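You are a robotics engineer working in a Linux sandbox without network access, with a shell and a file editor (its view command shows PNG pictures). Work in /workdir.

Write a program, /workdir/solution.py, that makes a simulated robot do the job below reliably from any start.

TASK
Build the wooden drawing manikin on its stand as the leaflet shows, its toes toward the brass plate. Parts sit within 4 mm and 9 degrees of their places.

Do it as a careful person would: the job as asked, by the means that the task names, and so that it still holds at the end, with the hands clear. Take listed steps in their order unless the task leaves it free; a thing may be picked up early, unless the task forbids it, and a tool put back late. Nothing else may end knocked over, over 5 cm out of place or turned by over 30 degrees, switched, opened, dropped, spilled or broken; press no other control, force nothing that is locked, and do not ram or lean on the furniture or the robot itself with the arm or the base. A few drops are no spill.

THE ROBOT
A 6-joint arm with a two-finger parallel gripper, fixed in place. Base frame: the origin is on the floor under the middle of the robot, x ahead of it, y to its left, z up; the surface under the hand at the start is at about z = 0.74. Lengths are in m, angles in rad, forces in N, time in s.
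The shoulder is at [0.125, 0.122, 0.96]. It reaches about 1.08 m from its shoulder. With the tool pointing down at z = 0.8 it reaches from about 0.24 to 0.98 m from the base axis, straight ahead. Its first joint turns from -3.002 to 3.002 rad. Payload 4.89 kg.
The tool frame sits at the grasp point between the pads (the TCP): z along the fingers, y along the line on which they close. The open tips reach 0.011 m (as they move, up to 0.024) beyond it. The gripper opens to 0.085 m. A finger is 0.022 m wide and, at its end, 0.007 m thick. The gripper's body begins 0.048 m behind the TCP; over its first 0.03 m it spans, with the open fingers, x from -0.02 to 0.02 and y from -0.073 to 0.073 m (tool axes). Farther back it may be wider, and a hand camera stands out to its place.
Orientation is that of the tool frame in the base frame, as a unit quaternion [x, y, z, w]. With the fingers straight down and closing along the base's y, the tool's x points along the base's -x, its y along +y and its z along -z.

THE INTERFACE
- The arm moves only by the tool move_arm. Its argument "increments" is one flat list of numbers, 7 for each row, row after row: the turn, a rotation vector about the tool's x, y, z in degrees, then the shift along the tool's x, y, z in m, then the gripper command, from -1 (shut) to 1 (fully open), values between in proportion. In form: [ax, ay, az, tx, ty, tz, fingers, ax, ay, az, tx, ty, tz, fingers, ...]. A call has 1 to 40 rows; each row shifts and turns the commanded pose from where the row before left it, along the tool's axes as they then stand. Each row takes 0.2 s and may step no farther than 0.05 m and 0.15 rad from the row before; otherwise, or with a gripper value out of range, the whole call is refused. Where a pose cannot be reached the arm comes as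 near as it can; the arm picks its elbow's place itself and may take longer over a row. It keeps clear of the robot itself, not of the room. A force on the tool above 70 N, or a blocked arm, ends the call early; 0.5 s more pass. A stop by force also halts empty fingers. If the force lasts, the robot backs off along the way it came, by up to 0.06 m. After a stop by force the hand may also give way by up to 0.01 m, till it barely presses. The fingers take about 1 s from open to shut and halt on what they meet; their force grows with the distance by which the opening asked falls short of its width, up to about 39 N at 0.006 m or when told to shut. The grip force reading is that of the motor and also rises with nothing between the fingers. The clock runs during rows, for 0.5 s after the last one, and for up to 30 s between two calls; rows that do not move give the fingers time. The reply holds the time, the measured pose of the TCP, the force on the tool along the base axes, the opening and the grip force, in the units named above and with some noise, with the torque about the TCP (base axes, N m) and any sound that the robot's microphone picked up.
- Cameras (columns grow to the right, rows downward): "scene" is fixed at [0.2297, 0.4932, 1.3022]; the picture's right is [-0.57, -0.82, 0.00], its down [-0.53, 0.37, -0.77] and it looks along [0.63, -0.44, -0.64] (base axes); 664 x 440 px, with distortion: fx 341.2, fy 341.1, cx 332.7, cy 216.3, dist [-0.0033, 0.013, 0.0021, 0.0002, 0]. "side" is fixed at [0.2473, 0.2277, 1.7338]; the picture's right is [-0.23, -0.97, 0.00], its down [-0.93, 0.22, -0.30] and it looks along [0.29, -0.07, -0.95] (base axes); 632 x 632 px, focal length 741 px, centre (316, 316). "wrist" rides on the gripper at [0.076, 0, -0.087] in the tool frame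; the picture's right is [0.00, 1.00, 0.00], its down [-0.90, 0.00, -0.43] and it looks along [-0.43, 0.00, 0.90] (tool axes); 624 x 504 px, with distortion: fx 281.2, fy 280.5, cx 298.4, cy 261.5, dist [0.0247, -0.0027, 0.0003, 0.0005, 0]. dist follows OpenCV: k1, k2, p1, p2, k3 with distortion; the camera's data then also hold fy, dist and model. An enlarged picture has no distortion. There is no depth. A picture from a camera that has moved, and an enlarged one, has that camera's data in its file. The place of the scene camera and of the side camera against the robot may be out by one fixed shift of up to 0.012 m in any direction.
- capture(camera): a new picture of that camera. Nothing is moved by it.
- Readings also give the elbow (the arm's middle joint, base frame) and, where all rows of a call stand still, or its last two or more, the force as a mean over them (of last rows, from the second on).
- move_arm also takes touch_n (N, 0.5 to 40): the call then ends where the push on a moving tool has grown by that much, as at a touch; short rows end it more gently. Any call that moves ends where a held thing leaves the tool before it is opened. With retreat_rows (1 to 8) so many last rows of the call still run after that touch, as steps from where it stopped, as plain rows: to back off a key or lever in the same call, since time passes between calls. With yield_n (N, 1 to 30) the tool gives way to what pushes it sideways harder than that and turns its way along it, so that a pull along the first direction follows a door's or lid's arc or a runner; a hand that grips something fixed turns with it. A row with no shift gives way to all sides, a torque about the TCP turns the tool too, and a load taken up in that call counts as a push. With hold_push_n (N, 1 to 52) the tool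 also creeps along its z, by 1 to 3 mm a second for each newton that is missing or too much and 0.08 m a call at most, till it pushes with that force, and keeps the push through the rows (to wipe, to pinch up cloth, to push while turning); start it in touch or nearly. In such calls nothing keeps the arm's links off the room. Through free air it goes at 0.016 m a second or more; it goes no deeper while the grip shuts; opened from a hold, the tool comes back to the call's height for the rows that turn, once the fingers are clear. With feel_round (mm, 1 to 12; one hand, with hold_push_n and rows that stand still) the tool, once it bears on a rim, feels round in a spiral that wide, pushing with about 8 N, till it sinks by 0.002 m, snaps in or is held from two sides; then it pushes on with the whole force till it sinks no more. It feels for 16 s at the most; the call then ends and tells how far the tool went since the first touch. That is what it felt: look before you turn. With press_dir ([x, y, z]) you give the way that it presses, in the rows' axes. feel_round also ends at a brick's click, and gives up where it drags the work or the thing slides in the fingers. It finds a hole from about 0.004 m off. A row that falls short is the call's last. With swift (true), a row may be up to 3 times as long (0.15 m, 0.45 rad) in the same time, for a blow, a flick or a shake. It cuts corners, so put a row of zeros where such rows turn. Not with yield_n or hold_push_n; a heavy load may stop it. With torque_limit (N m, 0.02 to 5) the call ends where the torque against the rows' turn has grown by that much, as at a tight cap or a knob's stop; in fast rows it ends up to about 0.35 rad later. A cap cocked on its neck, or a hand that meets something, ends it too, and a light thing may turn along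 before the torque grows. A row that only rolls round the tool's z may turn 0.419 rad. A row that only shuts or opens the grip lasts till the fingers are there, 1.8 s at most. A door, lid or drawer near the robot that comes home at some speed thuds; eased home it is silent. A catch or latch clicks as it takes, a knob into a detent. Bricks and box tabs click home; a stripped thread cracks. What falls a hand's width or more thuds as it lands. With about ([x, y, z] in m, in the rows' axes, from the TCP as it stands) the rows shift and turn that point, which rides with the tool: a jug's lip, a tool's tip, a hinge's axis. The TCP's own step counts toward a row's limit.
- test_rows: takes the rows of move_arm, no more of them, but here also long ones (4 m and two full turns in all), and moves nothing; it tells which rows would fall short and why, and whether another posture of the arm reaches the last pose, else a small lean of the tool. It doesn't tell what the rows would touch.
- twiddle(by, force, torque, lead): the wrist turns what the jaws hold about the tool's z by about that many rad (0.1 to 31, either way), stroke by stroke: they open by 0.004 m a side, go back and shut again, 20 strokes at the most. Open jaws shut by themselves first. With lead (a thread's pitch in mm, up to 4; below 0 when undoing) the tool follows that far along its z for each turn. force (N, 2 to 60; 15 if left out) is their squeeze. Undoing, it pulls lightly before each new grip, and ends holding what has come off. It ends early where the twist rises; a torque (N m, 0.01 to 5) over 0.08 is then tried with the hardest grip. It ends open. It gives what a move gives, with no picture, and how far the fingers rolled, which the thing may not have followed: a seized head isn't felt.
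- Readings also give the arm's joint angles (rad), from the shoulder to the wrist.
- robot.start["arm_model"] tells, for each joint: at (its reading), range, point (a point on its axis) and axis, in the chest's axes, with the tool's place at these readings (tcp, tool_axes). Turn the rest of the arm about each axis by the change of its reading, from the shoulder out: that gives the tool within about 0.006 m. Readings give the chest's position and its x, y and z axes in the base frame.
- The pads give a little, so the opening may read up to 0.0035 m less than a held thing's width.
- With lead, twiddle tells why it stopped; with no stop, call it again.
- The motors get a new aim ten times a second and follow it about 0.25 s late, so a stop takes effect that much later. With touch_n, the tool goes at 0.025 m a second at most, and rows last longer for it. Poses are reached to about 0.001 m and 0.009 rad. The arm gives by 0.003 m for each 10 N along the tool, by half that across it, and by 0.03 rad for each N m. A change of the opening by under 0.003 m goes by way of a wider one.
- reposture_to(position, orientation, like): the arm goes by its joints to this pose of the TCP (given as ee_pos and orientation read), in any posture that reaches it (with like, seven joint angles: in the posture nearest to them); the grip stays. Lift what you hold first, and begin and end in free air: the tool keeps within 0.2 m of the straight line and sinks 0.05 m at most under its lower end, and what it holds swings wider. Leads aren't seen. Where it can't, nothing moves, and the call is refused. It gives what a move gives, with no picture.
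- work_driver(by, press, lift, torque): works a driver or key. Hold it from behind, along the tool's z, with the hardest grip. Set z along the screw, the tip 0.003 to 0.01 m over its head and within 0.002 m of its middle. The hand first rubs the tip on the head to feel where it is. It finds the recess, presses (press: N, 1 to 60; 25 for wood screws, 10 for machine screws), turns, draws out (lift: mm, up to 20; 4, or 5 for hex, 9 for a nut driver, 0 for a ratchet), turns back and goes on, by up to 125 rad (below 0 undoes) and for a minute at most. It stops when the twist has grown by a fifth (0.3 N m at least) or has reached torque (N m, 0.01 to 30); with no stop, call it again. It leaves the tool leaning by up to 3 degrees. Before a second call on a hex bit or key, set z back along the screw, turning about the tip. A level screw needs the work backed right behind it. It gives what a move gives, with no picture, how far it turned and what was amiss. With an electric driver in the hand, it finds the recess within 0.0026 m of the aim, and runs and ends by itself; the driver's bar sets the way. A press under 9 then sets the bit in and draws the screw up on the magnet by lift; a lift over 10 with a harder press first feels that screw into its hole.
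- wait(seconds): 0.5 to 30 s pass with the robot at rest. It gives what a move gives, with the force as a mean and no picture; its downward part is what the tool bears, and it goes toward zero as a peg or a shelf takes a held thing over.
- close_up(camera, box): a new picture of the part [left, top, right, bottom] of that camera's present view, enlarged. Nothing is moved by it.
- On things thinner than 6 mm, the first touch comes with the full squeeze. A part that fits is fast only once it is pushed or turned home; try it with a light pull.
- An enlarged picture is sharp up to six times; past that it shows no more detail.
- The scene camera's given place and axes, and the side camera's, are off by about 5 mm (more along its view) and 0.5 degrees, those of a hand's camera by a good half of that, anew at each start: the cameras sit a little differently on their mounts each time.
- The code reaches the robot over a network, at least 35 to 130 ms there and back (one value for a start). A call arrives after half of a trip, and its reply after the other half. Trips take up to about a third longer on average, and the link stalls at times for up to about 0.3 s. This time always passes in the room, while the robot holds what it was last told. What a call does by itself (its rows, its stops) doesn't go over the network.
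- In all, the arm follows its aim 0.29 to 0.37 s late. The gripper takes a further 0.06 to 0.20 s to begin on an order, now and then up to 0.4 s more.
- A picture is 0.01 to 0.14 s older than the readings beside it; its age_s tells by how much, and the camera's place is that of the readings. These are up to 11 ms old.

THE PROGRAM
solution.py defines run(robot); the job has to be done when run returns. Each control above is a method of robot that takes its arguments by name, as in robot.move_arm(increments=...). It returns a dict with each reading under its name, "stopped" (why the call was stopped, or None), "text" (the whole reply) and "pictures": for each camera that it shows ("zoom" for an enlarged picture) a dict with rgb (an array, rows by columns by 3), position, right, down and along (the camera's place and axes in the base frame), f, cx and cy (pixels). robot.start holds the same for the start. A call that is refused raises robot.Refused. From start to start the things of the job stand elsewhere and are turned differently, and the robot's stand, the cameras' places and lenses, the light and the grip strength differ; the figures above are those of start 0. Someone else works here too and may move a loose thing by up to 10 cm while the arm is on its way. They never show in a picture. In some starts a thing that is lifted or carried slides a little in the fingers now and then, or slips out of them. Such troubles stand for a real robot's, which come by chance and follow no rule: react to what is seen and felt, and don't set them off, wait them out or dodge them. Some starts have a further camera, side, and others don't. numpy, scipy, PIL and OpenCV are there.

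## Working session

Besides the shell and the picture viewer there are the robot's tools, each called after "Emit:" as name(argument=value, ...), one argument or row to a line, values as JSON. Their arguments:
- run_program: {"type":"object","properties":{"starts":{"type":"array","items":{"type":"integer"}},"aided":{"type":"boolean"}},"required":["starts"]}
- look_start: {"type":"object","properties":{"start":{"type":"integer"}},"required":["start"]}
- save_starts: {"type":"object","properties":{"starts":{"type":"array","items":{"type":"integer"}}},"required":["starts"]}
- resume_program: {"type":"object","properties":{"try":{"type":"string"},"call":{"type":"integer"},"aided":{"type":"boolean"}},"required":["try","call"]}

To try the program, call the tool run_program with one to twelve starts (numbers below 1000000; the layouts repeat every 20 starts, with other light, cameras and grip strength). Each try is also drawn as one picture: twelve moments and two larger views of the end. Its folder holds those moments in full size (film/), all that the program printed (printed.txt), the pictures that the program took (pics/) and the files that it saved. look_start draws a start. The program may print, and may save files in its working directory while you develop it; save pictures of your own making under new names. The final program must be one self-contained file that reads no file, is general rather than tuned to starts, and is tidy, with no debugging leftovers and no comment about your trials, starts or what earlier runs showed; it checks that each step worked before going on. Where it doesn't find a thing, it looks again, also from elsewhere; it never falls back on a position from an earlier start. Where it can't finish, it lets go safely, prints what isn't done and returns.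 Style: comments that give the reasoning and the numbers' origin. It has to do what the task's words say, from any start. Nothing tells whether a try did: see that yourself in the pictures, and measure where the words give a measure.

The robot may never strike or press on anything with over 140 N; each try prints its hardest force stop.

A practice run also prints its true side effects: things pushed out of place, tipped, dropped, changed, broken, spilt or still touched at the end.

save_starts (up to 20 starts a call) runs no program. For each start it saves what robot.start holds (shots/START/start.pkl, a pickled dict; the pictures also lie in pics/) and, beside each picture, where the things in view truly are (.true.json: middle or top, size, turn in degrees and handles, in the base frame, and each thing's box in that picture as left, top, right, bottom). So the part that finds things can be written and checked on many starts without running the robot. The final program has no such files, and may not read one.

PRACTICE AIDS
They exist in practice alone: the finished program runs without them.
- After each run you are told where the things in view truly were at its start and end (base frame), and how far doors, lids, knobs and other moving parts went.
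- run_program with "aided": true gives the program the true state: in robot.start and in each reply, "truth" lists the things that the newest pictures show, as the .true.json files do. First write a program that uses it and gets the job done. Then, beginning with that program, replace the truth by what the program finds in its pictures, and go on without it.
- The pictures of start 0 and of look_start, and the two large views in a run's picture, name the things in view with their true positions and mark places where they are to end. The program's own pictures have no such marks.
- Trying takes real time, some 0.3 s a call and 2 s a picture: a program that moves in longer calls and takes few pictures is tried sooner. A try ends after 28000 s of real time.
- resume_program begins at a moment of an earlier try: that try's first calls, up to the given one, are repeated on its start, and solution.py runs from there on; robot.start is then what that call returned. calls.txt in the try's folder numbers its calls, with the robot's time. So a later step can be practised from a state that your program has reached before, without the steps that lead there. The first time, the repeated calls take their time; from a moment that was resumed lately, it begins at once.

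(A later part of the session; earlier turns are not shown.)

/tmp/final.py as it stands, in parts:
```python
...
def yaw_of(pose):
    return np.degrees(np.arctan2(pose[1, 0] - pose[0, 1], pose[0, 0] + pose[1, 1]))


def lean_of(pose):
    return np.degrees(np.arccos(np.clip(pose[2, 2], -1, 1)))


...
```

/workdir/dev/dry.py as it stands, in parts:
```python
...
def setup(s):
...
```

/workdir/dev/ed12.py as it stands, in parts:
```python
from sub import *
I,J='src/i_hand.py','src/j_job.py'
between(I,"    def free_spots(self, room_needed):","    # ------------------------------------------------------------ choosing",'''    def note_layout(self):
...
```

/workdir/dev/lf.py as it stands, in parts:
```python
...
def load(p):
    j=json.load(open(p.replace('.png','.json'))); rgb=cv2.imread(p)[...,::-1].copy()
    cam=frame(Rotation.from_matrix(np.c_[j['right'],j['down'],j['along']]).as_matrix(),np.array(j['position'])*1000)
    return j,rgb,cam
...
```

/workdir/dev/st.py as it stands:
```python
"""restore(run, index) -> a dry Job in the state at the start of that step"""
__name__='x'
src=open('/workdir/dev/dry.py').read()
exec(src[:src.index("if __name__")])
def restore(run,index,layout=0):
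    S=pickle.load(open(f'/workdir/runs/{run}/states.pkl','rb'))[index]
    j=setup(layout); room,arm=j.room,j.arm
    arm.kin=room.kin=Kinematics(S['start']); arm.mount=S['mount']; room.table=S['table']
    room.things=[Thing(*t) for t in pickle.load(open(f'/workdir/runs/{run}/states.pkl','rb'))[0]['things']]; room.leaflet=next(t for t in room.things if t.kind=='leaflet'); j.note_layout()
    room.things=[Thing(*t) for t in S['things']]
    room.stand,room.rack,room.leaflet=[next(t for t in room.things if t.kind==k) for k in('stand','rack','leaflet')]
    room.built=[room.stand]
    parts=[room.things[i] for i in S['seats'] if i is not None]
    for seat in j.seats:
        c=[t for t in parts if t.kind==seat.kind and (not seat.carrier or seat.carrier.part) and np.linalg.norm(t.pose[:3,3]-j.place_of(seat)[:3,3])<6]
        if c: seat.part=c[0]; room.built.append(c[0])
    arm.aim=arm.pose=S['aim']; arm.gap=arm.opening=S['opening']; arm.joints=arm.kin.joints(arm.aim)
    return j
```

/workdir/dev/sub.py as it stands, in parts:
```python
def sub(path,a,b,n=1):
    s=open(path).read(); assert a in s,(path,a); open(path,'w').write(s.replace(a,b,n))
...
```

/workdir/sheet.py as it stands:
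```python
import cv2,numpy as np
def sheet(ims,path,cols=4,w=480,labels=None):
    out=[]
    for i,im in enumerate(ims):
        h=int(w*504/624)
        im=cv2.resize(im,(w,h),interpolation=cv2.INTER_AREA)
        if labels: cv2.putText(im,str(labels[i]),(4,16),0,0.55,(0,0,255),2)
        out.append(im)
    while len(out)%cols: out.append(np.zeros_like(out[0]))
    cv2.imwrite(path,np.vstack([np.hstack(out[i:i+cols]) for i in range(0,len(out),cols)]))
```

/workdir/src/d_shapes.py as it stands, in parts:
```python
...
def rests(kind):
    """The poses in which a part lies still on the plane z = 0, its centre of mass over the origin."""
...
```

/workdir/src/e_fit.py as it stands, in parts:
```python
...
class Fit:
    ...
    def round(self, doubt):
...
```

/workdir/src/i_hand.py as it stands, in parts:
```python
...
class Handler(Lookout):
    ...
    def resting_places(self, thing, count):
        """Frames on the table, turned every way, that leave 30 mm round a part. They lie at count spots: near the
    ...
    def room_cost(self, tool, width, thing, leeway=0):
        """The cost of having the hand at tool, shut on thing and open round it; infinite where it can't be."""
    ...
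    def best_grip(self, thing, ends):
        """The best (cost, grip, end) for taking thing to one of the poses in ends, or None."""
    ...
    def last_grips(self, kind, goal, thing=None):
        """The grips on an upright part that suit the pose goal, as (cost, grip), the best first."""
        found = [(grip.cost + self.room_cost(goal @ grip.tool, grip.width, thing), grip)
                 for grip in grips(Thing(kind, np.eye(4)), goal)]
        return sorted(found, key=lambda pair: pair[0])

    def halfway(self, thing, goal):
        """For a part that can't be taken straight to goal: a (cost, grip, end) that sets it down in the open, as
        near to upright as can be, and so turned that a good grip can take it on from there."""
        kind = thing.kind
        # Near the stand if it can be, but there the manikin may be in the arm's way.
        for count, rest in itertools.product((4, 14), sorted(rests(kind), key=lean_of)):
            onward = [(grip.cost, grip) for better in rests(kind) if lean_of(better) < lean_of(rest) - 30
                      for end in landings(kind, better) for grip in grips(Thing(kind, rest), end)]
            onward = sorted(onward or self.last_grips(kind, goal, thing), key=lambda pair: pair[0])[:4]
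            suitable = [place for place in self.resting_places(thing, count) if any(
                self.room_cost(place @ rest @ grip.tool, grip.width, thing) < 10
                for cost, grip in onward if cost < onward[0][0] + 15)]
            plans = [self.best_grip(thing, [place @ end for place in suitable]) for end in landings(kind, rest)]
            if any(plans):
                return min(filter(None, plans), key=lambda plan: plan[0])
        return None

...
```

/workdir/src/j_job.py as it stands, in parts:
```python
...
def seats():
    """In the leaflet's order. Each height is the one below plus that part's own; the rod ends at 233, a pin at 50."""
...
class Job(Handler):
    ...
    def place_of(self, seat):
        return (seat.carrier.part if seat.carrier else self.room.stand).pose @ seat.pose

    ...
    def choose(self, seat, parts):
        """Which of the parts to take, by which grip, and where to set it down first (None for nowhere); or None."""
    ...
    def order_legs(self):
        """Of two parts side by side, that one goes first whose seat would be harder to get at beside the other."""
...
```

```bash
cd /workdir; cat src/d_shapes.py
```

```text
# ---------------------------------------------------------------- the shapes of the kit
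# The sizes were measured from enlarged pictures, to about 0.1 mm. A part's origin is the mouth of its
# socket, its z is up as it sits in the manikin, its x runs from shoulder to shoulder, the toes point to -y.

class Piece:
    """A convex piece of a thing. Edges are looked for only between pieces of different colour."""

    def __init__(self, points, colour):
        self.points, self.colour = np.asarray(points, float), colour
        self.hull = ConvexHull(self.points)
        _, distinct = np.unique(np.round(self.hull.equations, 4), axis=0, return_index=True)
        self.planes = self.hull.equations[distinct]
        self.middle = (self.points.min(0) + self.points.max(0)) / 2
        self.radius = np.linalg.norm(self.points - self.middle, axis=1).max()

    def entry(self, origin, rays):
        """How far along each ray it is entered; infinite for a miss."""
        slope = rays @ self.planes[:, :3].T
        reach = -(self.planes[:, :3] @ origin + self.planes[:, 3]) / np.where(slope == 0, 1e-12, slope)
        enter = np.where(slope < 0, reach, -np.inf).max(1)
        leave = np.where(slope >= 0, reach, np.inf).min(1)
        return np.where((enter < leave) & (enter > 0), enter, np.inf)

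    def skin(self, spacing):
        """Points all over its surface, about spacing apart."""
        points = []
        for corners in self.points[self.hull.simplices]:
            count = int(np.ceil(1.5 * np.linalg.norm(corners - np.roll(corners, 1, 0), axis=1).max() / spacing))
            i, j = np.triu_indices(count + 1)
            points.append(np.c_[i, j - i, count - j] / count @ corners)
        points = np.vstack([self.points] + points)
        return points[np.unique(np.floor(points / spacing), axis=0, return_index=True)[1]]


class Shape:
    def __init__(self, pieces, spacing=2.5):
        self.pieces = pieces
        self.corners = np.vstack([piece.points for piece in pieces])
        self.cloud = np.vstack([piece.skin(spacing) for piece in pieces])
        self.low, self.high = self.corners.min(0), self.corners.max(0)
        self.middle, self.radius = (self.low + self.high) / 2, np.linalg.norm(self.high - self.low) / 2
        volumes = [piece.hull.volume for piece in pieces]
        self.mass_centre = np.average([piece.points.mean(0) for piece in pieces], axis=0, weights=volumes)


def turned(rings, colour="wood", at=np.eye(4), sides=32, squareness=2.0):
    """A piece through rings (z, radius) or (z, half width, half depth)."""
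    angle = np.arange(sides) * 2 * np.pi / sides
    c, s = np.cos(angle), np.sin(angle)
    scale = (abs(c) ** squareness + abs(s) ** squareness) ** (-1 / squareness)
    points = [np.c_[ring[1] * c * scale, ring[-1] * s * scale, np.full(sides, ring[0])] for ring in rings]
    return Piece(moved(at, np.vstack(points)), colour)


def block(rings, colour="wood", at=np.eye(4)):
    """A piece through rectangles (z, half width, half depth)."""
    return Piece(moved(at, [(i * x, j * y, z) for z, x, y in rings for i in (1, -1) for j in (1, -1)]), colour)


def peg(z, x=0):
    return turned([(z - 1, 3), (z + 8.2, 3), (z + 10, 1.6)], at=shift(x, 0, 0), sides=16)


def slot(z):
    return block([(z - 0.1, 2.25, 5.25), (z + 0.02, 2.25, 5.25)], "hole")


def sideways(z):
    return shift(0, 0, z) @ about("y", 90)


def stand_shape():
    pieces = [turned([(0, 70), (16, 70), (20, 65)], "dark", shift(0, -6, 0), sides=48),
              block([(20, 19.7, 5.7), (20.6, 19.7, 5.7)], "brass", shift(0, -56, 0)),
              block([(20, 2, 5), (229, 2, 5), (233, 0.6, 3)], "steel")]
    for x in (-16, 16):
        pieces += [block([(20, 4, 6), (24, 4, 6), (26, 3.3, 5.3)], at=shift(x, -19, 0)),
                   turned([(20, 3), (48, 3), (50, 1.6)], "steel", shift(x, 0, 0), sides=16)]
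    return Shape(pieces, 3.0)


def chest_shape():
    pieces = [turned([(0, 18.9, 12.1), (13.9, 24.2, 14.2), (33.1, 28.7, 16.65), (39.2, 28.8, 16.95),
                      (46.2, 25.3, 15)], squareness=2.6),
              turned([(46, 6.7), (57.15, 6.7)]), peg(57.15)]
    for side in (-1, 1):
        pieces += [turned([(23.3, 4.3), (26, 8.4), (29.7, 10.36), (34.07, 10.96)], at=shift(42 * side, 0, 0)),
                   block([(32, 4, 2.77), (42.6, 4, 2.77), (44.1, 3, 1.77)], at=shift(42 * side, 0, 0)),
                   turned([(25 * side, 4.5), (35 * side, 4.5)], at=sideways(29.2), sides=16)]
    return Shape(pieces)


LEAFLET_LEAN = np.tan(np.radians(30))


def leaflet_shape():
    """An A3 page that leans back toward +y from the middle of its foot, and its prop: a tent with open ends."""
    sides = [((0, 7), (148.5, 264), "paper"), ((150, 262), (191, 0), "none"), ((1, 0), (191, 0), "none")]
    return Shape([Piece([(x, y + d, z + d) for x in (-210, 210) for y, z in ends for d in (0, 1)], colour)
                  for *ends, colour in sides], 8.0)


SOLE = [(4.8, 11.8), (8.8, 6.9), (10.8, -27.1), (5.75, -34.9)]
SHAPES = {
    "stand": stand_shape(),
    "foot": Shape([Piece([(side * x, y, z) for x, y in SOLE for side in (1, -1) for z in (0, 11.7)], "wood"),
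                   turned([(11, 6), (13.5, 8), (16.4, 8.5), (18.9, 8.06), (20, 7.05)]),
                   turned([(19.9, 3.2), (20.02, 3.2)], "hole", sides=16)]),
    "shin": Shape([turned([(0, 7.3), (3, 7.5), (33.4, 9.7), (44.3, 9.2), (46.1, 7.1)]),
                   turned([(46, 6.3), (49, 8.76), (52.5, 9.83), (56.1, 9.15), (58, 7.6)]), peg(58)]),
    "thigh": Shape([turned([(0, 9.27), (3.2, 9.98), (38.1, 12.36), (46.2, 11.25), (48.3, 8.7)]),
                    turned([(48.2, 7.5), (51.35, 10.08), (54.4, 11.02), (58.3, 10), (60, 8.14)], "dark"), peg(60)]),
    "pelvis": Shape([turned([(0, 28.1, 14.7), (2.8, 28.7, 16.06), (11.2, 28.95, 16.1), (24, 25.2, 14),
                             (28, 19.7, 10.9)], squareness=2.6), slot(28)]),
    "waist ball": Shape([turned([(0, 9.6), (3.7, 12.1), (9, 13.2), (14, 12.15), (18, 9.5)]), slot(18)]),
    "chest": chest_shape(),
    "head": Shape([turned([(0, 7.17), (4.5, 10.26), (12.4, 12.8), (21.85, 14.3), (30, 13.45), (36, 10.54),
                           (39.2, 6), (40, 2.5)])]),
    "upper arm": Shape([turned([(0, 10.5), (2.7, 10.96), (8.2, 10.4), (11.95, 8.4), (13.7, 6.35), (15.66, 1.64)]),
                        turned([(8, 5.8), (16, 7.5), (36, 7.5), (47, 5.64)], at=sideways(7.62), sides=24),
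                        turned([(0, 5.1), (3.1, 7.5), (8.4, 8.33), (14.57, 6.6)], at=shift(52, 0, 0)),
                        peg(14.57, 52)]),
    "forearm": Shape([turned([(0, 6.9), (2, 7.06), (13.9, 7.43), (33.8, 5.83), (35.9, 3.93)]),
                      turned([(35.8, 3.3), (38.3, 5.25), (40.8, 3.65)]),
                      turned([(40.8, 4.2, 2.8), (45.7, 7.8, 3.7), (52.7, 8.5, 3.7), (60.9, 7, 2.9), (65, 3, 1.06)],
                             sides=24)]),
    "rack": Shape([block([(0, 90, 60), (12, 90, 60)], "blue")], 4.0),
    "leaflet": leaflet_shape(),
}


EITHER_WAY, ROUND = (0, 180), range(0, 360, 15)
# The turns about its own z after which a part looks and fits the same.
ALIKE = {"foot": [0], "shin": ROUND, "thigh": ROUND, "pelvis": EITHER_WAY, "waist ball": EITHER_WAY,
         "chest": EITHER_WAY, "head": ROUND, "upper arm": [0], "forearm": EITHER_WAY}


# The ways in which a part can lie: which of its axes is then roughly up. Its first is the way that it sits.
LYING = {"foot": ["+z", "+x", "-x", "-z"], "shin": ["+z", "+y"], "thigh": ["+z", "+y"], "pelvis": ["+z", "+y", "-z"],
         "waist ball": ["+z", "+y", "+x"], "chest": ["+z", "+y"], "head": ["+z", "+y"],
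         "upper arm": ["+z", "+y", "-y"], "forearm": ["+z", "+y"]}


@functools.cache
def rests(kind):
    """The poses in which a part lies still on the plane z = 0, its centre of mass over the origin."""
    shape, poses = SHAPES[kind], []
    corners = shape.corners - shape.mass_centre
    for sign, axis in LYING[kind]:
        up = np.eye(3)["xyz".index(axis)] * (1 if sign == "+" else -1)
        pose = frame(Rotation.align_vectors([[0, 0, 1]], [up])[0].as_matrix())
        for _ in range(100):   # tip it by half degrees for as long as that lowers it more than a facet's edge would
            tipped = [about(tip, angle) @ pose for tip in "xy" for angle in (-0.5, 0.5)]
            pose = max([shift(0, 0, 0.002) @ pose] + tipped, key=lambda other: moved(other, corners)[:, 2].min())
            pose[:3, 3] = 0
        poses.append(shift(0, 0, -moved(pose, corners)[:, 2].min()) @ pose @ shift(*-shape.mass_centre))
    return poses


# Let go with this tilt, a part drops into its rest: about half the angle at which it would tip the other way.
RIGHTS_ITSELF = {"foot": 27, "pelvis": 25, "waist ball": 22, "upper arm": 25, "chest": 10, "head": 8}


def landings(kind, rest):
    """The poses on the plane z = 0 in which a part may be let go so as to end in rest."""
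    tilt = RIGHTS_ITSELF.get(kind)
    level_axes = [axis for axis, rise in zip("xy", rest[2]) if abs(rise) < 0.5]
    poses = [rest] + [rest @ about(axis, sign * tilt) for axis in level_axes for sign in (1, -1) if tilt]
    return [shift(0, 0, -moved(pose, SHAPES[kind].corners)[:, 2].min()) @ pose for pose in poses]


class Thing:
    """A shape at a pose in the base frame."""

    def __init__(self, kind, pose):
        self.kind, self.shape, self.pose = kind, SHAPES[kind], pose

    @property
    def middle(self):
        return moved(self.pose, self.shape.middle)

    @property
    def corners(self):
        return moved(self.pose, self.shape.corners)


def fingertip(gap):
    """How far the tips reach beyond the TCP: the fingers swing on links 57.5 mm long, from 11 mm when open."""
    return np.sqrt(57.5 ** 2 - (gap / 2 - 5.5) ** 2) - 33


def hand_boxes(gap):
    """The hand as boxes (low corner, high corner) in the tool frame, for its half at y > 0."""
    tip, pad = fingertip(gap), gap / 2
    return np.array([[(-11, pad, tip - 38), (11, pad + 7.5, tip)],                  # pad
                     [(-11, pad + 5, tip - 38), (11, pad + 13, tip - 8)],           # back of the finger
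                     [(-14, pad + 1, tip - 55), (14, pad + 31, tip - 36)],          # knuckle
                     [(-20, pad / 2 + 3, -70), (20, pad + 16, tip - 48)],           # inner link
                     [(-14, pad, -95), (14, 56 + 0.4 * pad, tip - 55)],             # outer link
                     [(-20, -1, -95), (20, 40, -48)],                               # palm
                     [(-38, -1, -175), (38, 42, -78)],                              # body
                     [(-56, -1, -128), (-30, 20, -78)],                             # box on its back
                     [(30, -1, -140), (102, 20, -80)]])                             # camera and bracket


@functools.cache
def finger_pieces(gap):
    """What of the hand its own camera can see, a little oversize."""
    pieces = []
    for low, high in hand_boxes(gap)[:6] + np.array([[-1], [1]]):
        corners = np.array(list(itertools.product(*zip(low, high))))
        pieces += [Piece(corners * [1, side, 1], "hand") for side in (1, -1)]
    return pieces
```

```bash
cd /workdir; cat dev/dry6.py; ls /tmp/stuck_*; cat dev/sub.py; cat dev/env.py
```

```text
"""free spots at each stage; random drops between a part's place and the stand: does the planner get it onto its seat"""
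exec(open('/workdir/dev/st.py').read())
def depth(thing,pts):
    p=moved(inverse(thing.pose),pts)
    return min((p@pc.planes[:,:3].T+pc.planes[:,3]).max(1).min() for pc in thing.shape.pieces)
seed=int(sys.argv[1]); kinds=sys.argv[2].split(',')
for s in map(int,sys.argv[3:]):
    j=setup(s); room=j.room; rng=np.random.default_rng(s+100*seed); j.order_legs(); res=[]; nfree=[]
    for k,seat in enumerate(j.seats):
        t=next(t for t in j.loose if t.kind==seat.kind); nfree.append(len(j.resting_places(t,30))//12)
        if (seat.kind in kinds or kinds==['all']) and (k+s+seed)%2==0 or seat.kind in kinds and KIT.count(seat.kind)==1:
            home=t.middle
            for _ in range(300):
                rest=rests(t.kind)[rng.integers(1,len(rests(t.kind)))]; u=rng.uniform(0,1)
                p=np.r_[(home*u+room.stand.middle*(1-u))[:2]+rng.normal(0,35,2),room.table]; p[2]=j.ground_at(p)
                t.pose=upright(p,rng.uniform(0,360))@rest; cl=moved(shift(0,0,1.5)@t.pose,t.shape.cloud[::2])
                if all(depth(x,cl)>.5 for x in room.things if x is not t and np.linalg.norm(x.middle-t.middle)<300): break
            out=[]; t0=time.time(); start=t.pose; keep=[(x,x.pose) for x in j.loose]
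            for _ in range(7):
                c=j.choose(seat,[t])
                if not c:
                    sh=not j.best_grip(t,[t.pose]) and j.best_shove(t)
                    if not sh: out.append('STUCK'); break
                    t.pose=shift(*sh[1]*.7)@t.pose; t.pose=shift(0,0,j.ground_at(t.middle)-t.corners[:,2].min())@t.pose; out.append('shove'); continue
                x,g,stop=c
                if stop is None: out.append('ok'); break
                x.pose=stop; j.lose(x); out.append(('other ' if x is not t else '')+f'w{g.width:.0f}>{lean_of(x.pose):.0f}')
            else: out.append('LOOP')
            res.append(f"{seat.kind}@{np.linalg.norm((start[:3,3]-room.stand.middle)[:2]):.0f} {' '.join(out)} {time.time()-t0:.0f}s")
            if out[-1]!='ok': pickle.dump((s,k,[(x.kind,start if x is t else x.pose) for x in room.things],room.things.index(t)),open(f'/tmp/stuck_{seed}_{s}_{k}.pkl','wb'))
            for x,p in keep: x.pose=p
        t.pose=j.place_of(seat)@seat.sag; seat.part=t; room.built.append(t)
    print(s,'free',nfree,'|',' | '.join(res),flush=True)
/tmp/stuck_1_13_12.pkl
/tmp/stuck_1_1_12.pkl
def sub(path,a,b,n=1):
    s=open(path).read(); assert a in s,(path,a); open(path,'w').write(s.replace(a,b,n))
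def between(path,a,b,new):
    s=open(path).read(); i=s.index(a); k=s.index(b,i) if b else len(s); open(path,'w').write(s[:i]+new+s[k:])
import glob,pickle,time,sys
sys.path.insert(0,'/workdir')
for f in sorted(glob.glob('/workdir/src/[a-y]_*.py')): exec(compile(open(f).read(),f,'exec'))
from sheet import sheet
np.set_printoptions(precision=2,suppress=True,linewidth=170)
def overlay(view,mount,things,others=(),scale=1):
    im=view.rgb[...,::-1].copy()
    if scale!=1: im=cv2.resize(im,None,fx=scale,fy=scale,interpolation=cv2.INTER_CUBIC)
    at=outline(view,view.tool@mount,posed(things),posed(others),4)[1]
    for u in (at+.5)*scale-.5: cv2.circle(im,(int(round(u[0])),int(round(u[1]))),1,(255,0,0),-1)
    return im
def d6(T): return np.r_[T[:3,3],np.degrees(rotvec(T))]
def unpack(v): return View(dict(v,rgb=cv2.imdecode(v['rgb'],1)),v['tool'],v['gap'])
def records(d):
    import io; out={}; f=io.BytesIO(b"".join(open(p,"rb").read() for p in sorted(glob.glob(d+"/fits*.pkl"))))
    while True:
        try: r=pickle.load(f)
        except Exception: break
        r['views']=[unpack(v) for v in r['views']]; r['things']=[Thing(*t) for t in r['things']]; r['others']=[Thing(*t) for t in r['others']]; out[r['n']]=r
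    return out
```

```bash
cd /workdir; cat > dev/loop1.py <<'E'
exec(open('/workdir/dev/st.py').read())
s,k,things,ti=pickle.load(open(sys.argv[1],'rb'))
j=setup(s); room=j.room; j.order_legs()
for seat in j.seats[:k]:
    t=next(t for t in j.loose if t.kind==seat.kind); t.pose=j.place_of(seat)@seat.sag; seat.part=t; room.built.append(t)
seat=j.seats[k]; t=next(t for t in j.loose if t.kind==seat.kind)
t.pose=things[ti][1]
print('stand',room.stand.middle,yaw_of(room.stand.pose),'part',t.middle,lean_of(t.pose))
print('last',[(round(c),g.width) for c,g in j.last_grips(t.kind,j.place_of(seat),t)[:6]])
for it in range(3):
    kind=t.kind; goal=j.place_of(seat)
    for count in (4,14):
        rest=sorted(rests(kind),key=lean_of)[0]
        onward=sorted(j.last_grips(kind,goal,t),key=lambda p:p[0])[:4]
        places=j.resting_places(t,count)
        suitable=[p for p in places if any(j.room_cost(p@rest@g.tool,g.width,t)<10 for c,g in onward if c<onward[0][0]+15)]
        pl=j.best_grip(t,[p@rest for p in suitable]); pl2=j.best_grip(t,[p@rest for p in places])
        print(it,count,len(places),len(suitable),pl and round(pl[0]),pl2 and round(pl2[0]),np.unique(np.round([p[:2,3] for p in suitable]),axis=0).tolist())
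    x,g,stop=j.choose(seat,[t]); print('->',g.width,round(g.cost),stop is not None and (stop[:3,3],lean_of(stop),yaw_of(stop)))
    if stop is None: break
    t.pose=stop
E
for f in /tmp/stuck_1_13_12.pkl /tmp/stuck_1_1_12.pkl; do python3 dev/loop1.py $f; done; cat dev/st.py
```

```text
stand [ 471.  -451.   856.5] 58.00000000000001 part [ 570.07 -358.83  745.95] 94.49999999999999
last [(28, 14.9), (28, 14.9), (29, 14.9), (29, 14.9), (30, 14.9), (30, 14.9)]
0 4 48 0 None None []
0 14 168 50 None None [[351.0, -561.0], [361.0, -641.0], [481.0, -301.0], [531.0, -611.0], [541.0, -291.0]]
-> 14.9 53 (array([ 494.06, -604.31,  748.5 ]), np.float64(94.49999999999999), np.float64(-120.00000000000001))
1 4 48 0 None 107 []
1 14 168 50 105 105 [[351.0, -561.0], [361.0, -641.0], [481.0, -301.0], [531.0, -611.0], [541.0, -291.0]]
-> 14.9 53 (array([ 494.06, -604.31,  748.5 ]), np.float64(94.49999999999999), np.float64(-120.00000000000001))
2 4 48 0 None 107 []
2 14 168 50 105 105 [[351.0, -561.0], [361.0, -641.0], [481.0, -301.0], [531.0, -611.0], [541.0, -291.0]]
-> 14.9 53 (array([ 494.06, -604.31,  748.5 ]), np.float64(94.49999999999999), np.float64(-120.00000000000001))
stand [ 480.  -331.   856.5] -128.0 part [ 519.29 -286.46  765.95] 94.49999999999999
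last [(28, 14.9), (28, 14.9), (29, 14.9), (29, 14.9), (30, 14.9), (30, 14.9)]
0 4 48 0 None None []
0 14 168 42 None None [[350.0, -381.0], [360.0, -441.0], [400.0, -491.0], [450.0, -541.0], [510.0, -521.0], [590.0, -481.0], [610.0, -221.0], [640.0, -411.0]]
-> 14.9 145 (array([ 623.31, -314.06,  748.5 ]), np.float64(94.49999999999999), np.float64(-149.99999999999997))
1 4 48 0 None 97 []
1 14 168 42 96 96 [[350.0, -381.0], [360.0, -441.0], [400.0, -491.0], [450.0, -541.0], [510.0, -521.0], [590.0, -481.0], [610.0, -221.0], [640.0, -411.0]]
-> 14.9 76 (array([ 610.  , -317.63,  748.5 ]), np.float64(94.49999999999999), np.float64(180.0))
2 4 48 0 None 91 []
2 14 168 42 91 91 [[350.0, -381.0], [360.0, -441.0], [400.0, -491.0], [450.0, -541.0], [510.0, -521.0], [590.0, -481.0], [610.0, -221.0], [640.0, -411.0]]
-> 14.9 61 (array([ 496.94, -447.69,  748.5 ]), np.float64(94.49999999999999), np.float64(59.99999999999999))
"""restore(run, index) -> a dry Job in the state at the start of that step"""
__name__='x'
src=open('/workdir/dev/dry.py').read()
exec(src[:src.index("if __name__")])
def restore(run,index,layout=0):
    S=pickle.load(open(f'/workdir/runs/{run}/states.pkl','rb'))[index]
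    j=setup(layout); room,arm=j.room,j.arm
    arm.kin=room.kin=Kinematics(S['start']); arm.mount=S['mount']; room.table=S['table']
    room.things=[Thing(*t) for t in pickle.load(open(f'/workdir/runs/{run}/states.pkl','rb'))[0]['things']]; room.leaflet=next(t for t in room.things if t.kind=='leaflet'); j.note_layout()
    room.things=[Thing(*t) for t in S['things']]
    room.stand,room.rack,room.leaflet=[next(t for t in room.things if t.kind==k) for k in('stand','rack','leaflet')]
    room.built=[room.stand]
    parts=[room.things[i] for i in S['seats'] if i is not None]
    for seat in j.seats:
        c=[t for t in parts if t.kind==seat.kind and (not seat.carrier or seat.carrier.part) and np.linalg.norm(t.pose[:3,3]-j.place_of(seat)[:3,3])<6]
        if c: seat.part=c[0]; room.built.append(c[0])
    arm.aim=arm.pose=S['aim']; arm.gap=arm.opening=S['opening']; arm.joints=arm.kin.joints(arm.aim)
    return j
```

```bash
cd /workdir; PYTHONPATH=dev python3 - <<'E'
from sub import *
sub('src/i_hand.py','for count, rest in itertools.product((4, 14), sorted(rests(kind), key=lean_of)):','for rest, count in itertools.product(sorted(rests(kind), key=lean_of), (4, 14)):')
E
kill -- -$(cat /tmp/bash_jobs.1000/6a60a65a850a/pid); sed 's/free.*\] |//' /tmp/e1.txt /tmp/e2.txt | cut -d' ' -f1 | tr '\n' ' '; grep -o -i "[a-z ]*@[0-9]* [^|]*\(STUCK\|LOOP\|Error\|Traceback\)[^|]*" /tmp/e1.txt /tmp/e2.txt
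(python3 dev/dry6.py 1 all 1 5 6 7 8 9 > /tmp/e3.txt 2>&1 &  python3 dev/dry6.py 1 all 13 15 16 17 18 19 > /tmp/e4.txt 2>&1; wait)
```

```text
0 1 2 3 4 5 10 11 12 13 14 15 16 /tmp/e1.txt: forearm@55 w15>94 w15>94 w15>94 w15>94 w15>94 w15>94 w15>94 LOOP 117s
/tmp/e2.txt: forearm@137 w15>94 w15>94 w15>94 w15>94 w15>94 w15>94 w15>94 LOOP 115s
Still running in the background as job /tmp/bash_jobs.1000/14dc3ab20ac9 (pid 8175).
```

```bash
cd /workdir; cat src/g_find.py
```

```text
# ---------------------------------------------------------------- finding things in pictures

def shades(view):
    """Yellowness and redness as shares of the brightness, so that a shadow changes neither; and the brightness."""
    yellow, red, bright = cv2.split(tones(cv2.GaussianBlur(view.rgb.astype(np.float32), (0, 0), 1)))
    return yellow / (bright + 20), red / (bright + 20), bright


def on_plane(view, camera, pixel, height):
    ray = camera[:3, :3] @ view.rays(np.array([pixel]))[0]
    return camera[:3, 3] + ray * (height - camera[2, 3]) / min(ray[2], -1e-6)


def sample(view, camera, picture, points):
    """What picture, made from view, holds at an array of points (rows, columns, 3); 0 outside it."""
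    at = view.pixels(moved(inverse(camera), points)).astype(np.float32)
    return cv2.remap(picture.astype(np.float32), at, None, cv2.INTER_LINEAR)


def level_grid(middle, half, step):
    x, y = np.meshgrid(*[np.arange(-half, half + step, step)] * 2)
    return np.dstack([x, y, 0 * x]) + middle


def hidden(view, camera, things):
    """Where the fingers and these things are in the picture."""
    return silhouette(view, camera, posed(things) + [(piece, view.tool) for piece in finger_pieces(round(view.gap))])


def spot_stand(views, mount, table):
    """The middle of the stand's disc, the only dark red one of that size, or None."""
    radius = np.linalg.norm(level_grid((0, 0, 0), 96, 3), axis=2)
    disc, ring = radius < 69, (radius > 72) & (radius < 90)
    kernel = (disc / disc.sum() - ring / ring.sum()).astype(np.float32)
    found = []
    for view in views:
        camera = view.tool @ mount
        yellow, red, _ = shades(view)
        # The disc has 0.3 more of this than table, floor and pale wood, which all have 0 but for a colour cast.
        dark = red - yellow > 0.18 + min(0, np.median(red - yellow))
        grid = level_grid((*camera[:2, 3], table + 18), 600, 3)
        score = cv2.filter2D(sample(view, camera, dark, grid), -1, kernel)
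        found.append((score.max(), grid.reshape(-1, 3)[score.argmax()]))
    best, middle = max(found, key=lambda peak: peak[0], default=(0, None))
    if best < 0.45:   # plate, rod, gloss and what is built on it hide up to half of it
        return None
    return np.mean([peak for score, peak in found if score > 0.85 * best and np.linalg.norm(peak - middle) < 30], 0)


def stand_pose(views, mount, middle, table):
    """The stand's rough pose: turned so that its plate, yellow or glaring white, covers what is least red."""
    plate = level_grid((0, -50, 0), 16, 2)[6:11]
    yaws, scores = np.arange(0, 360, 3), 0
    for view in views:
        yellow, red, _ = shades(view)
        points = np.array([moved(upright(middle, yaw), plate + (0, 0, 2)).reshape(-1, 3) for yaw in yaws])
        scores = scores + np.minimum(sample(view, view.tool @ mount, yellow - red, points), -0.1).mean(1)
    return upright((*middle[:2], table), yaws[np.argmax(scores)]) @ shift(0, 6, 0)


def table_colour(views, mount, middle):
    """The colour round the stand. The table is grey, so this tells the camera's cast."""
    angle = np.linspace(0, 2 * np.pi, 200)
    ring = np.array([np.c_[np.cos(angle), np.sin(angle), 0 * angle] * radius for radius in (85, 95, 105)]) + middle
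    colours = np.vstack([sample(view, view.tool @ mount, view.rgb, ring).reshape(-1, 3) for view in views])
    colours = colours[(colours.min(1) > 70) & (colours.max(1) < 235)]
    return np.median(colours / colours.mean(1, keepdims=True), axis=0) if len(colours) else np.ones(3)


def triangulated(views, mount):
    """Points in space, from the features that pairs of views share."""
    sift, matcher, found, points = cv2.SIFT_create(contrastThreshold=0.02), cv2.BFMatcher(), [], [np.zeros((0, 3))]
    for view in views:
        camera = view.tool @ mount
        keys, marks = sift.detectAndCompute(cv2.cvtColor(view.rgb, cv2.COLOR_RGB2GRAY), 1 - hidden(view, camera, []))
        if len(keys) > 1:
            rays = view.rays(np.array([key.pt for key in keys])) @ camera[:3, :3].T
            found.append((camera[:3, 3], rays / np.linalg.norm(rays, axis=1, keepdims=True), marks))
    for (a, rays_a, marks_a), (b, rays_b, marks_b) in itertools.combinations(found, 2):
        pairs = np.array([(m.queryIdx, m.trainIdx) for m, n in matcher.knnMatch(marks_a, marks_b, k=2)
                          if m.distance < 0.85 * n.distance]).reshape(-1, 2).astype(int)
        u, v = rays_a[pairs[:, 0]], rays_b[pairs[:, 1]]
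        cosine = (u * v).sum(1)
        on_u = a + u * ((u @ (b - a) - cosine * (v @ (b - a))) / (1 - cosine ** 2 + 1e-9))[:, None]
        on_v = b + v * np.maximum(((on_u - b) * v).sum(1), 0)[:, None]
        # The rays must meet within what 0.4 degrees of error in the mount allow, at an angle of 8 degrees or more.
        points.append(on_u[(np.linalg.norm(on_u - on_v, axis=1) < 5) & (cosine < 0.99)])
    return np.vstack(points)


def spot_leaflet(views, mount, stand):
    """The pose of the leaflet behind the stand, a leaning sheet full of print; and how much of its width was seen."""
    points = triangulated(views, mount) - stand
    points = points[(points[:, 2] > 15) & (points[:, 2] < 280) & (np.linalg.norm(points[:, :2], axis=1) < 700)]
    best = np.zeros(len(points), bool), 0
    # Its front faces the robot's side, and the stand is in front of it.
    for yaw in np.degrees(np.arctan2(stand[1], stand[0])) - 90 + np.arange(-70, 70):
        along, back, up = moved(about("z", -yaw), points).T
        foot = back - LEAFLET_LEAN * up
        for at in range(80, 600, 4):
            on = (abs(foot - at) < 8) & (abs(along) < 550)
            if on.sum() > best[0].sum():
                best = on, yaw
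    on, yaw = best
    if on.sum() < 15 or np.ptp(points[on, 2]) < 60:
        return None, 0
    along, back, up = moved(about("z", -yaw), points[on]).T
    middle = max(along, key=lambda x: (abs(along - x) < 200).sum())
    ends = np.percentile(along[abs(along - middle) < 300], [1, 99])
    return upright(stand, yaw) @ shift(ends.mean(), np.median(back - LEAFLET_LEAN * up), 0), ends[1] - ends[0]


def spot_rack(view, camera, table):
    """The pose of the rack, a blue board of 180 x 120 mm, or None."""
    yellow, red, _ = shades(view)
    grid = level_grid((*camera[:2, 3], table + 10), 500, 2)
    # Yellowness plus 1.6 times redness is red less blue.
    blue = (sample(view, camera, yellow + 1.6 * red < -0.11, grid) > 0.5).astype(np.uint8)
    blue = cv2.morphologyEx(cv2.morphologyEx(blue, cv2.MORPH_OPEN, np.ones((3, 3))), cv2.MORPH_CLOSE, np.ones((9, 9)))
    for contour in cv2.findContours(blue, cv2.RETR_EXTERNAL, cv2.CHAIN_APPROX_SIMPLE)[0]:
        (x, y), (a, b), angle = cv2.minAreaRect(contour * 2)
        if abs(max(a, b) - 180) < 15 and abs(min(a, b) - 120) < 15 and cv2.contourArea(contour * 2) > 0.6 * a * b:
            return upright((*grid[0, 0, :2] + (x, y), table), angle + 90 * (a < b))
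    return None


def wood_mask(view, zoom, stand=0):
    """Where wood shows, at zoom pixels to the mm; within the mask stand, which is dark wood itself, only pale wood."""
    yellow, red, bright = shades(view)
    dark = red - yellow > 0.2
    # The paint specks on table and rack are yellow too, but greenish.
    pale = (yellow > 0.075) & (red > -0.02) & ~dark
    # A flat top in full light glares cream or white: it is brighter than all that is more than 35 mm wide round it.
    glare = (cv2.morphologyEx(bright, cv2.MORPH_TOPHAT, np.ones((int(35 * zoom),) * 2)) > 14) \
        & ((bright > 225) | (bright > 180) & (yellow > 0.035) & (red > -0.04))
    wood = (pale | glare | dark & (stand == 0)).astype(np.uint8)
    return cv2.morphologyEx(cv2.morphologyEx(wood, cv2.MORPH_OPEN, np.ones((3, 3))), cv2.MORPH_CLOSE, np.ones((3, 3)))


def wide_part(mask, radius):
    """What of a mask a disc of that radius can sweep."""
    outside_core = (cv2.distanceTransform(mask, cv2.DIST_L2, 5) <= radius).astype(np.uint8)
    return (cv2.distanceTransform(outside_core, cv2.DIST_L2, 5) <= radius).astype(np.uint8)


def centroid(mask):
    moments = cv2.moments(mask)
    return np.array([moments["m10"], moments["m01"]]) / max(moments["m00"], 1e-9)


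class Patch:
    """Wood that nothing known accounts for: mask is where it is in the view, covered where known things are."""

    def __init__(self, view, camera, mask, covered, height):
        self.view, self.camera, self.mask, self.free = view, camera, mask, 1 - covered
        self.middle = centroid(mask)
        self.place = on_plane(view, camera, self.middle, height)
        x, y, z = moved(inverse(camera), self.place)
        self.area = cv2.countNonZero(mask) * (z / view.f) ** 2 * z / np.linalg.norm((x, y, z))

    def cover(self, thing):
        return silhouette(self.view, self.camera, posed([thing])) & self.free

    def overlap(self, thing):
        mask = self.cover(thing)
        return cv2.countNonZero(mask & self.mask) / cv2.countNonZero(mask | self.mask)


def guesses(patch, kinds, ground):
    """The parts that a patch may be, lying flat at the height ground."""
    found = []
    for kind in kinds:
        for rest in rests(kind):
            height = ground + moved(rest, SHAPES[kind].mass_centre)[2]
            spot, turned_ways = on_plane(patch.view, patch.camera, patch.middle, height), []
            for yaw in range(0, 360 // len(ALIKE[kind]) if lean_of(rest) < 5 else 360, 10):
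                thing = Thing(kind, upright((*spot[:2], ground), yaw) @ rest)
                mask = patch.cover(thing)
                if not 0.45 < cv2.countNonZero(mask) / cv2.countNonZero(patch.mask) < 2.2:
                    break
                thing.pose = shift(*spot - on_plane(patch.view, patch.camera, centroid(mask), height)) @ thing.pose
                turned_ways.append((patch.overlap(thing), yaw, thing))
            kept = []
            for share, yaw, thing in sorted(turned_ways, key=lambda way: -way[0]):
                if all(abs(wrapped(yaw - other)) > 25 and share > better - 0.06 for better, other, _ in kept):
                    kept.append((share, yaw, thing))
            found += kept
    best = max([0.75] + [share for share, _, _ in found])
    return [thing for share, _, thing in found if share > best - 0.15]


def leaning_guesses(patches, kind):
    """A part that leans on something may lie any way: the poses that best cover its patches in several views."""
    random, centre = np.random.default_rng(0), SHAPES[kind].mass_centre
    # How a shift in space moves a point that is seen at a patch's middle, in mm across the picture.
    slopes = [np.c_[np.eye(2), -patch.view.rays(patch.middle[None])[0, :2]] @ patch.camera[:3, :3].T
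              for patch in patches]
    solve = np.linalg.pinv(np.vstack(slopes))
    place = solve @ np.concatenate([slope @ patch.camera[:3, 3] for slope, patch in zip(slopes, patches)])

    def centred(pose):
        masks = [patch.cover(Thing(kind, pose)) for patch in patches]
        misses = [(patch.middle - centroid(mask)) * moved(inverse(patch.camera), place)[2] / patch.view.f * mask.any()
                  for patch, mask in zip(patches, masks)]
        thing = Thing(kind, shift(*solve @ np.concatenate(misses)) @ pose)
        return np.mean([patch.overlap(thing) for patch in patches]), thing

    turns = Rotation.from_quat(random.normal(size=(600, 4))).as_matrix()
    found = sorted((centred(frame(turn, place) @ shift(*-centre)) for turn in turns), key=lambda pair: -pair[0])[:14]
    for spread in (16, 12, 8, 6, 4, 3):
        for index, _ in itertools.product(range(len(found)), range(10)):
            turned_pose = found[index][1].pose @ motions(0, random.normal(0, spread, (1, 3)), centre)[0]
            found[index] = max(found[index], centred(turned_pose), key=lambda pair: pair[0])
        found = [pair for pair in found if pair[0] > max(share for share, _ in found) - 0.03 - spread / 200]
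    return [thing for _, thing in found]


def presence(view, camera, thing, things):
    """The share of a part's silhouette that is wood in the picture; 1 where too little of it is in view to tell."""
    at = view.pixels(moved(inverse(camera), thing.corners))
    if at.min() < 0 or np.any(at.max(0) >= view.size):
        return 1.0
    mask = silhouette(view, camera, posed([thing]))
    free = mask & ~hidden(view, camera, [other for other in things if other is not thing and other.kind != "rack"])
    if cv2.countNonZero(free) < 0.6 * cv2.countNonZero(mask):
        return 1.0
    wood = wood_mask(view, view.f / np.linalg.norm(thing.middle - camera[:3, 3]))
    return cv2.countNonZero(free & wood) / cv2.countNonZero(free)
```

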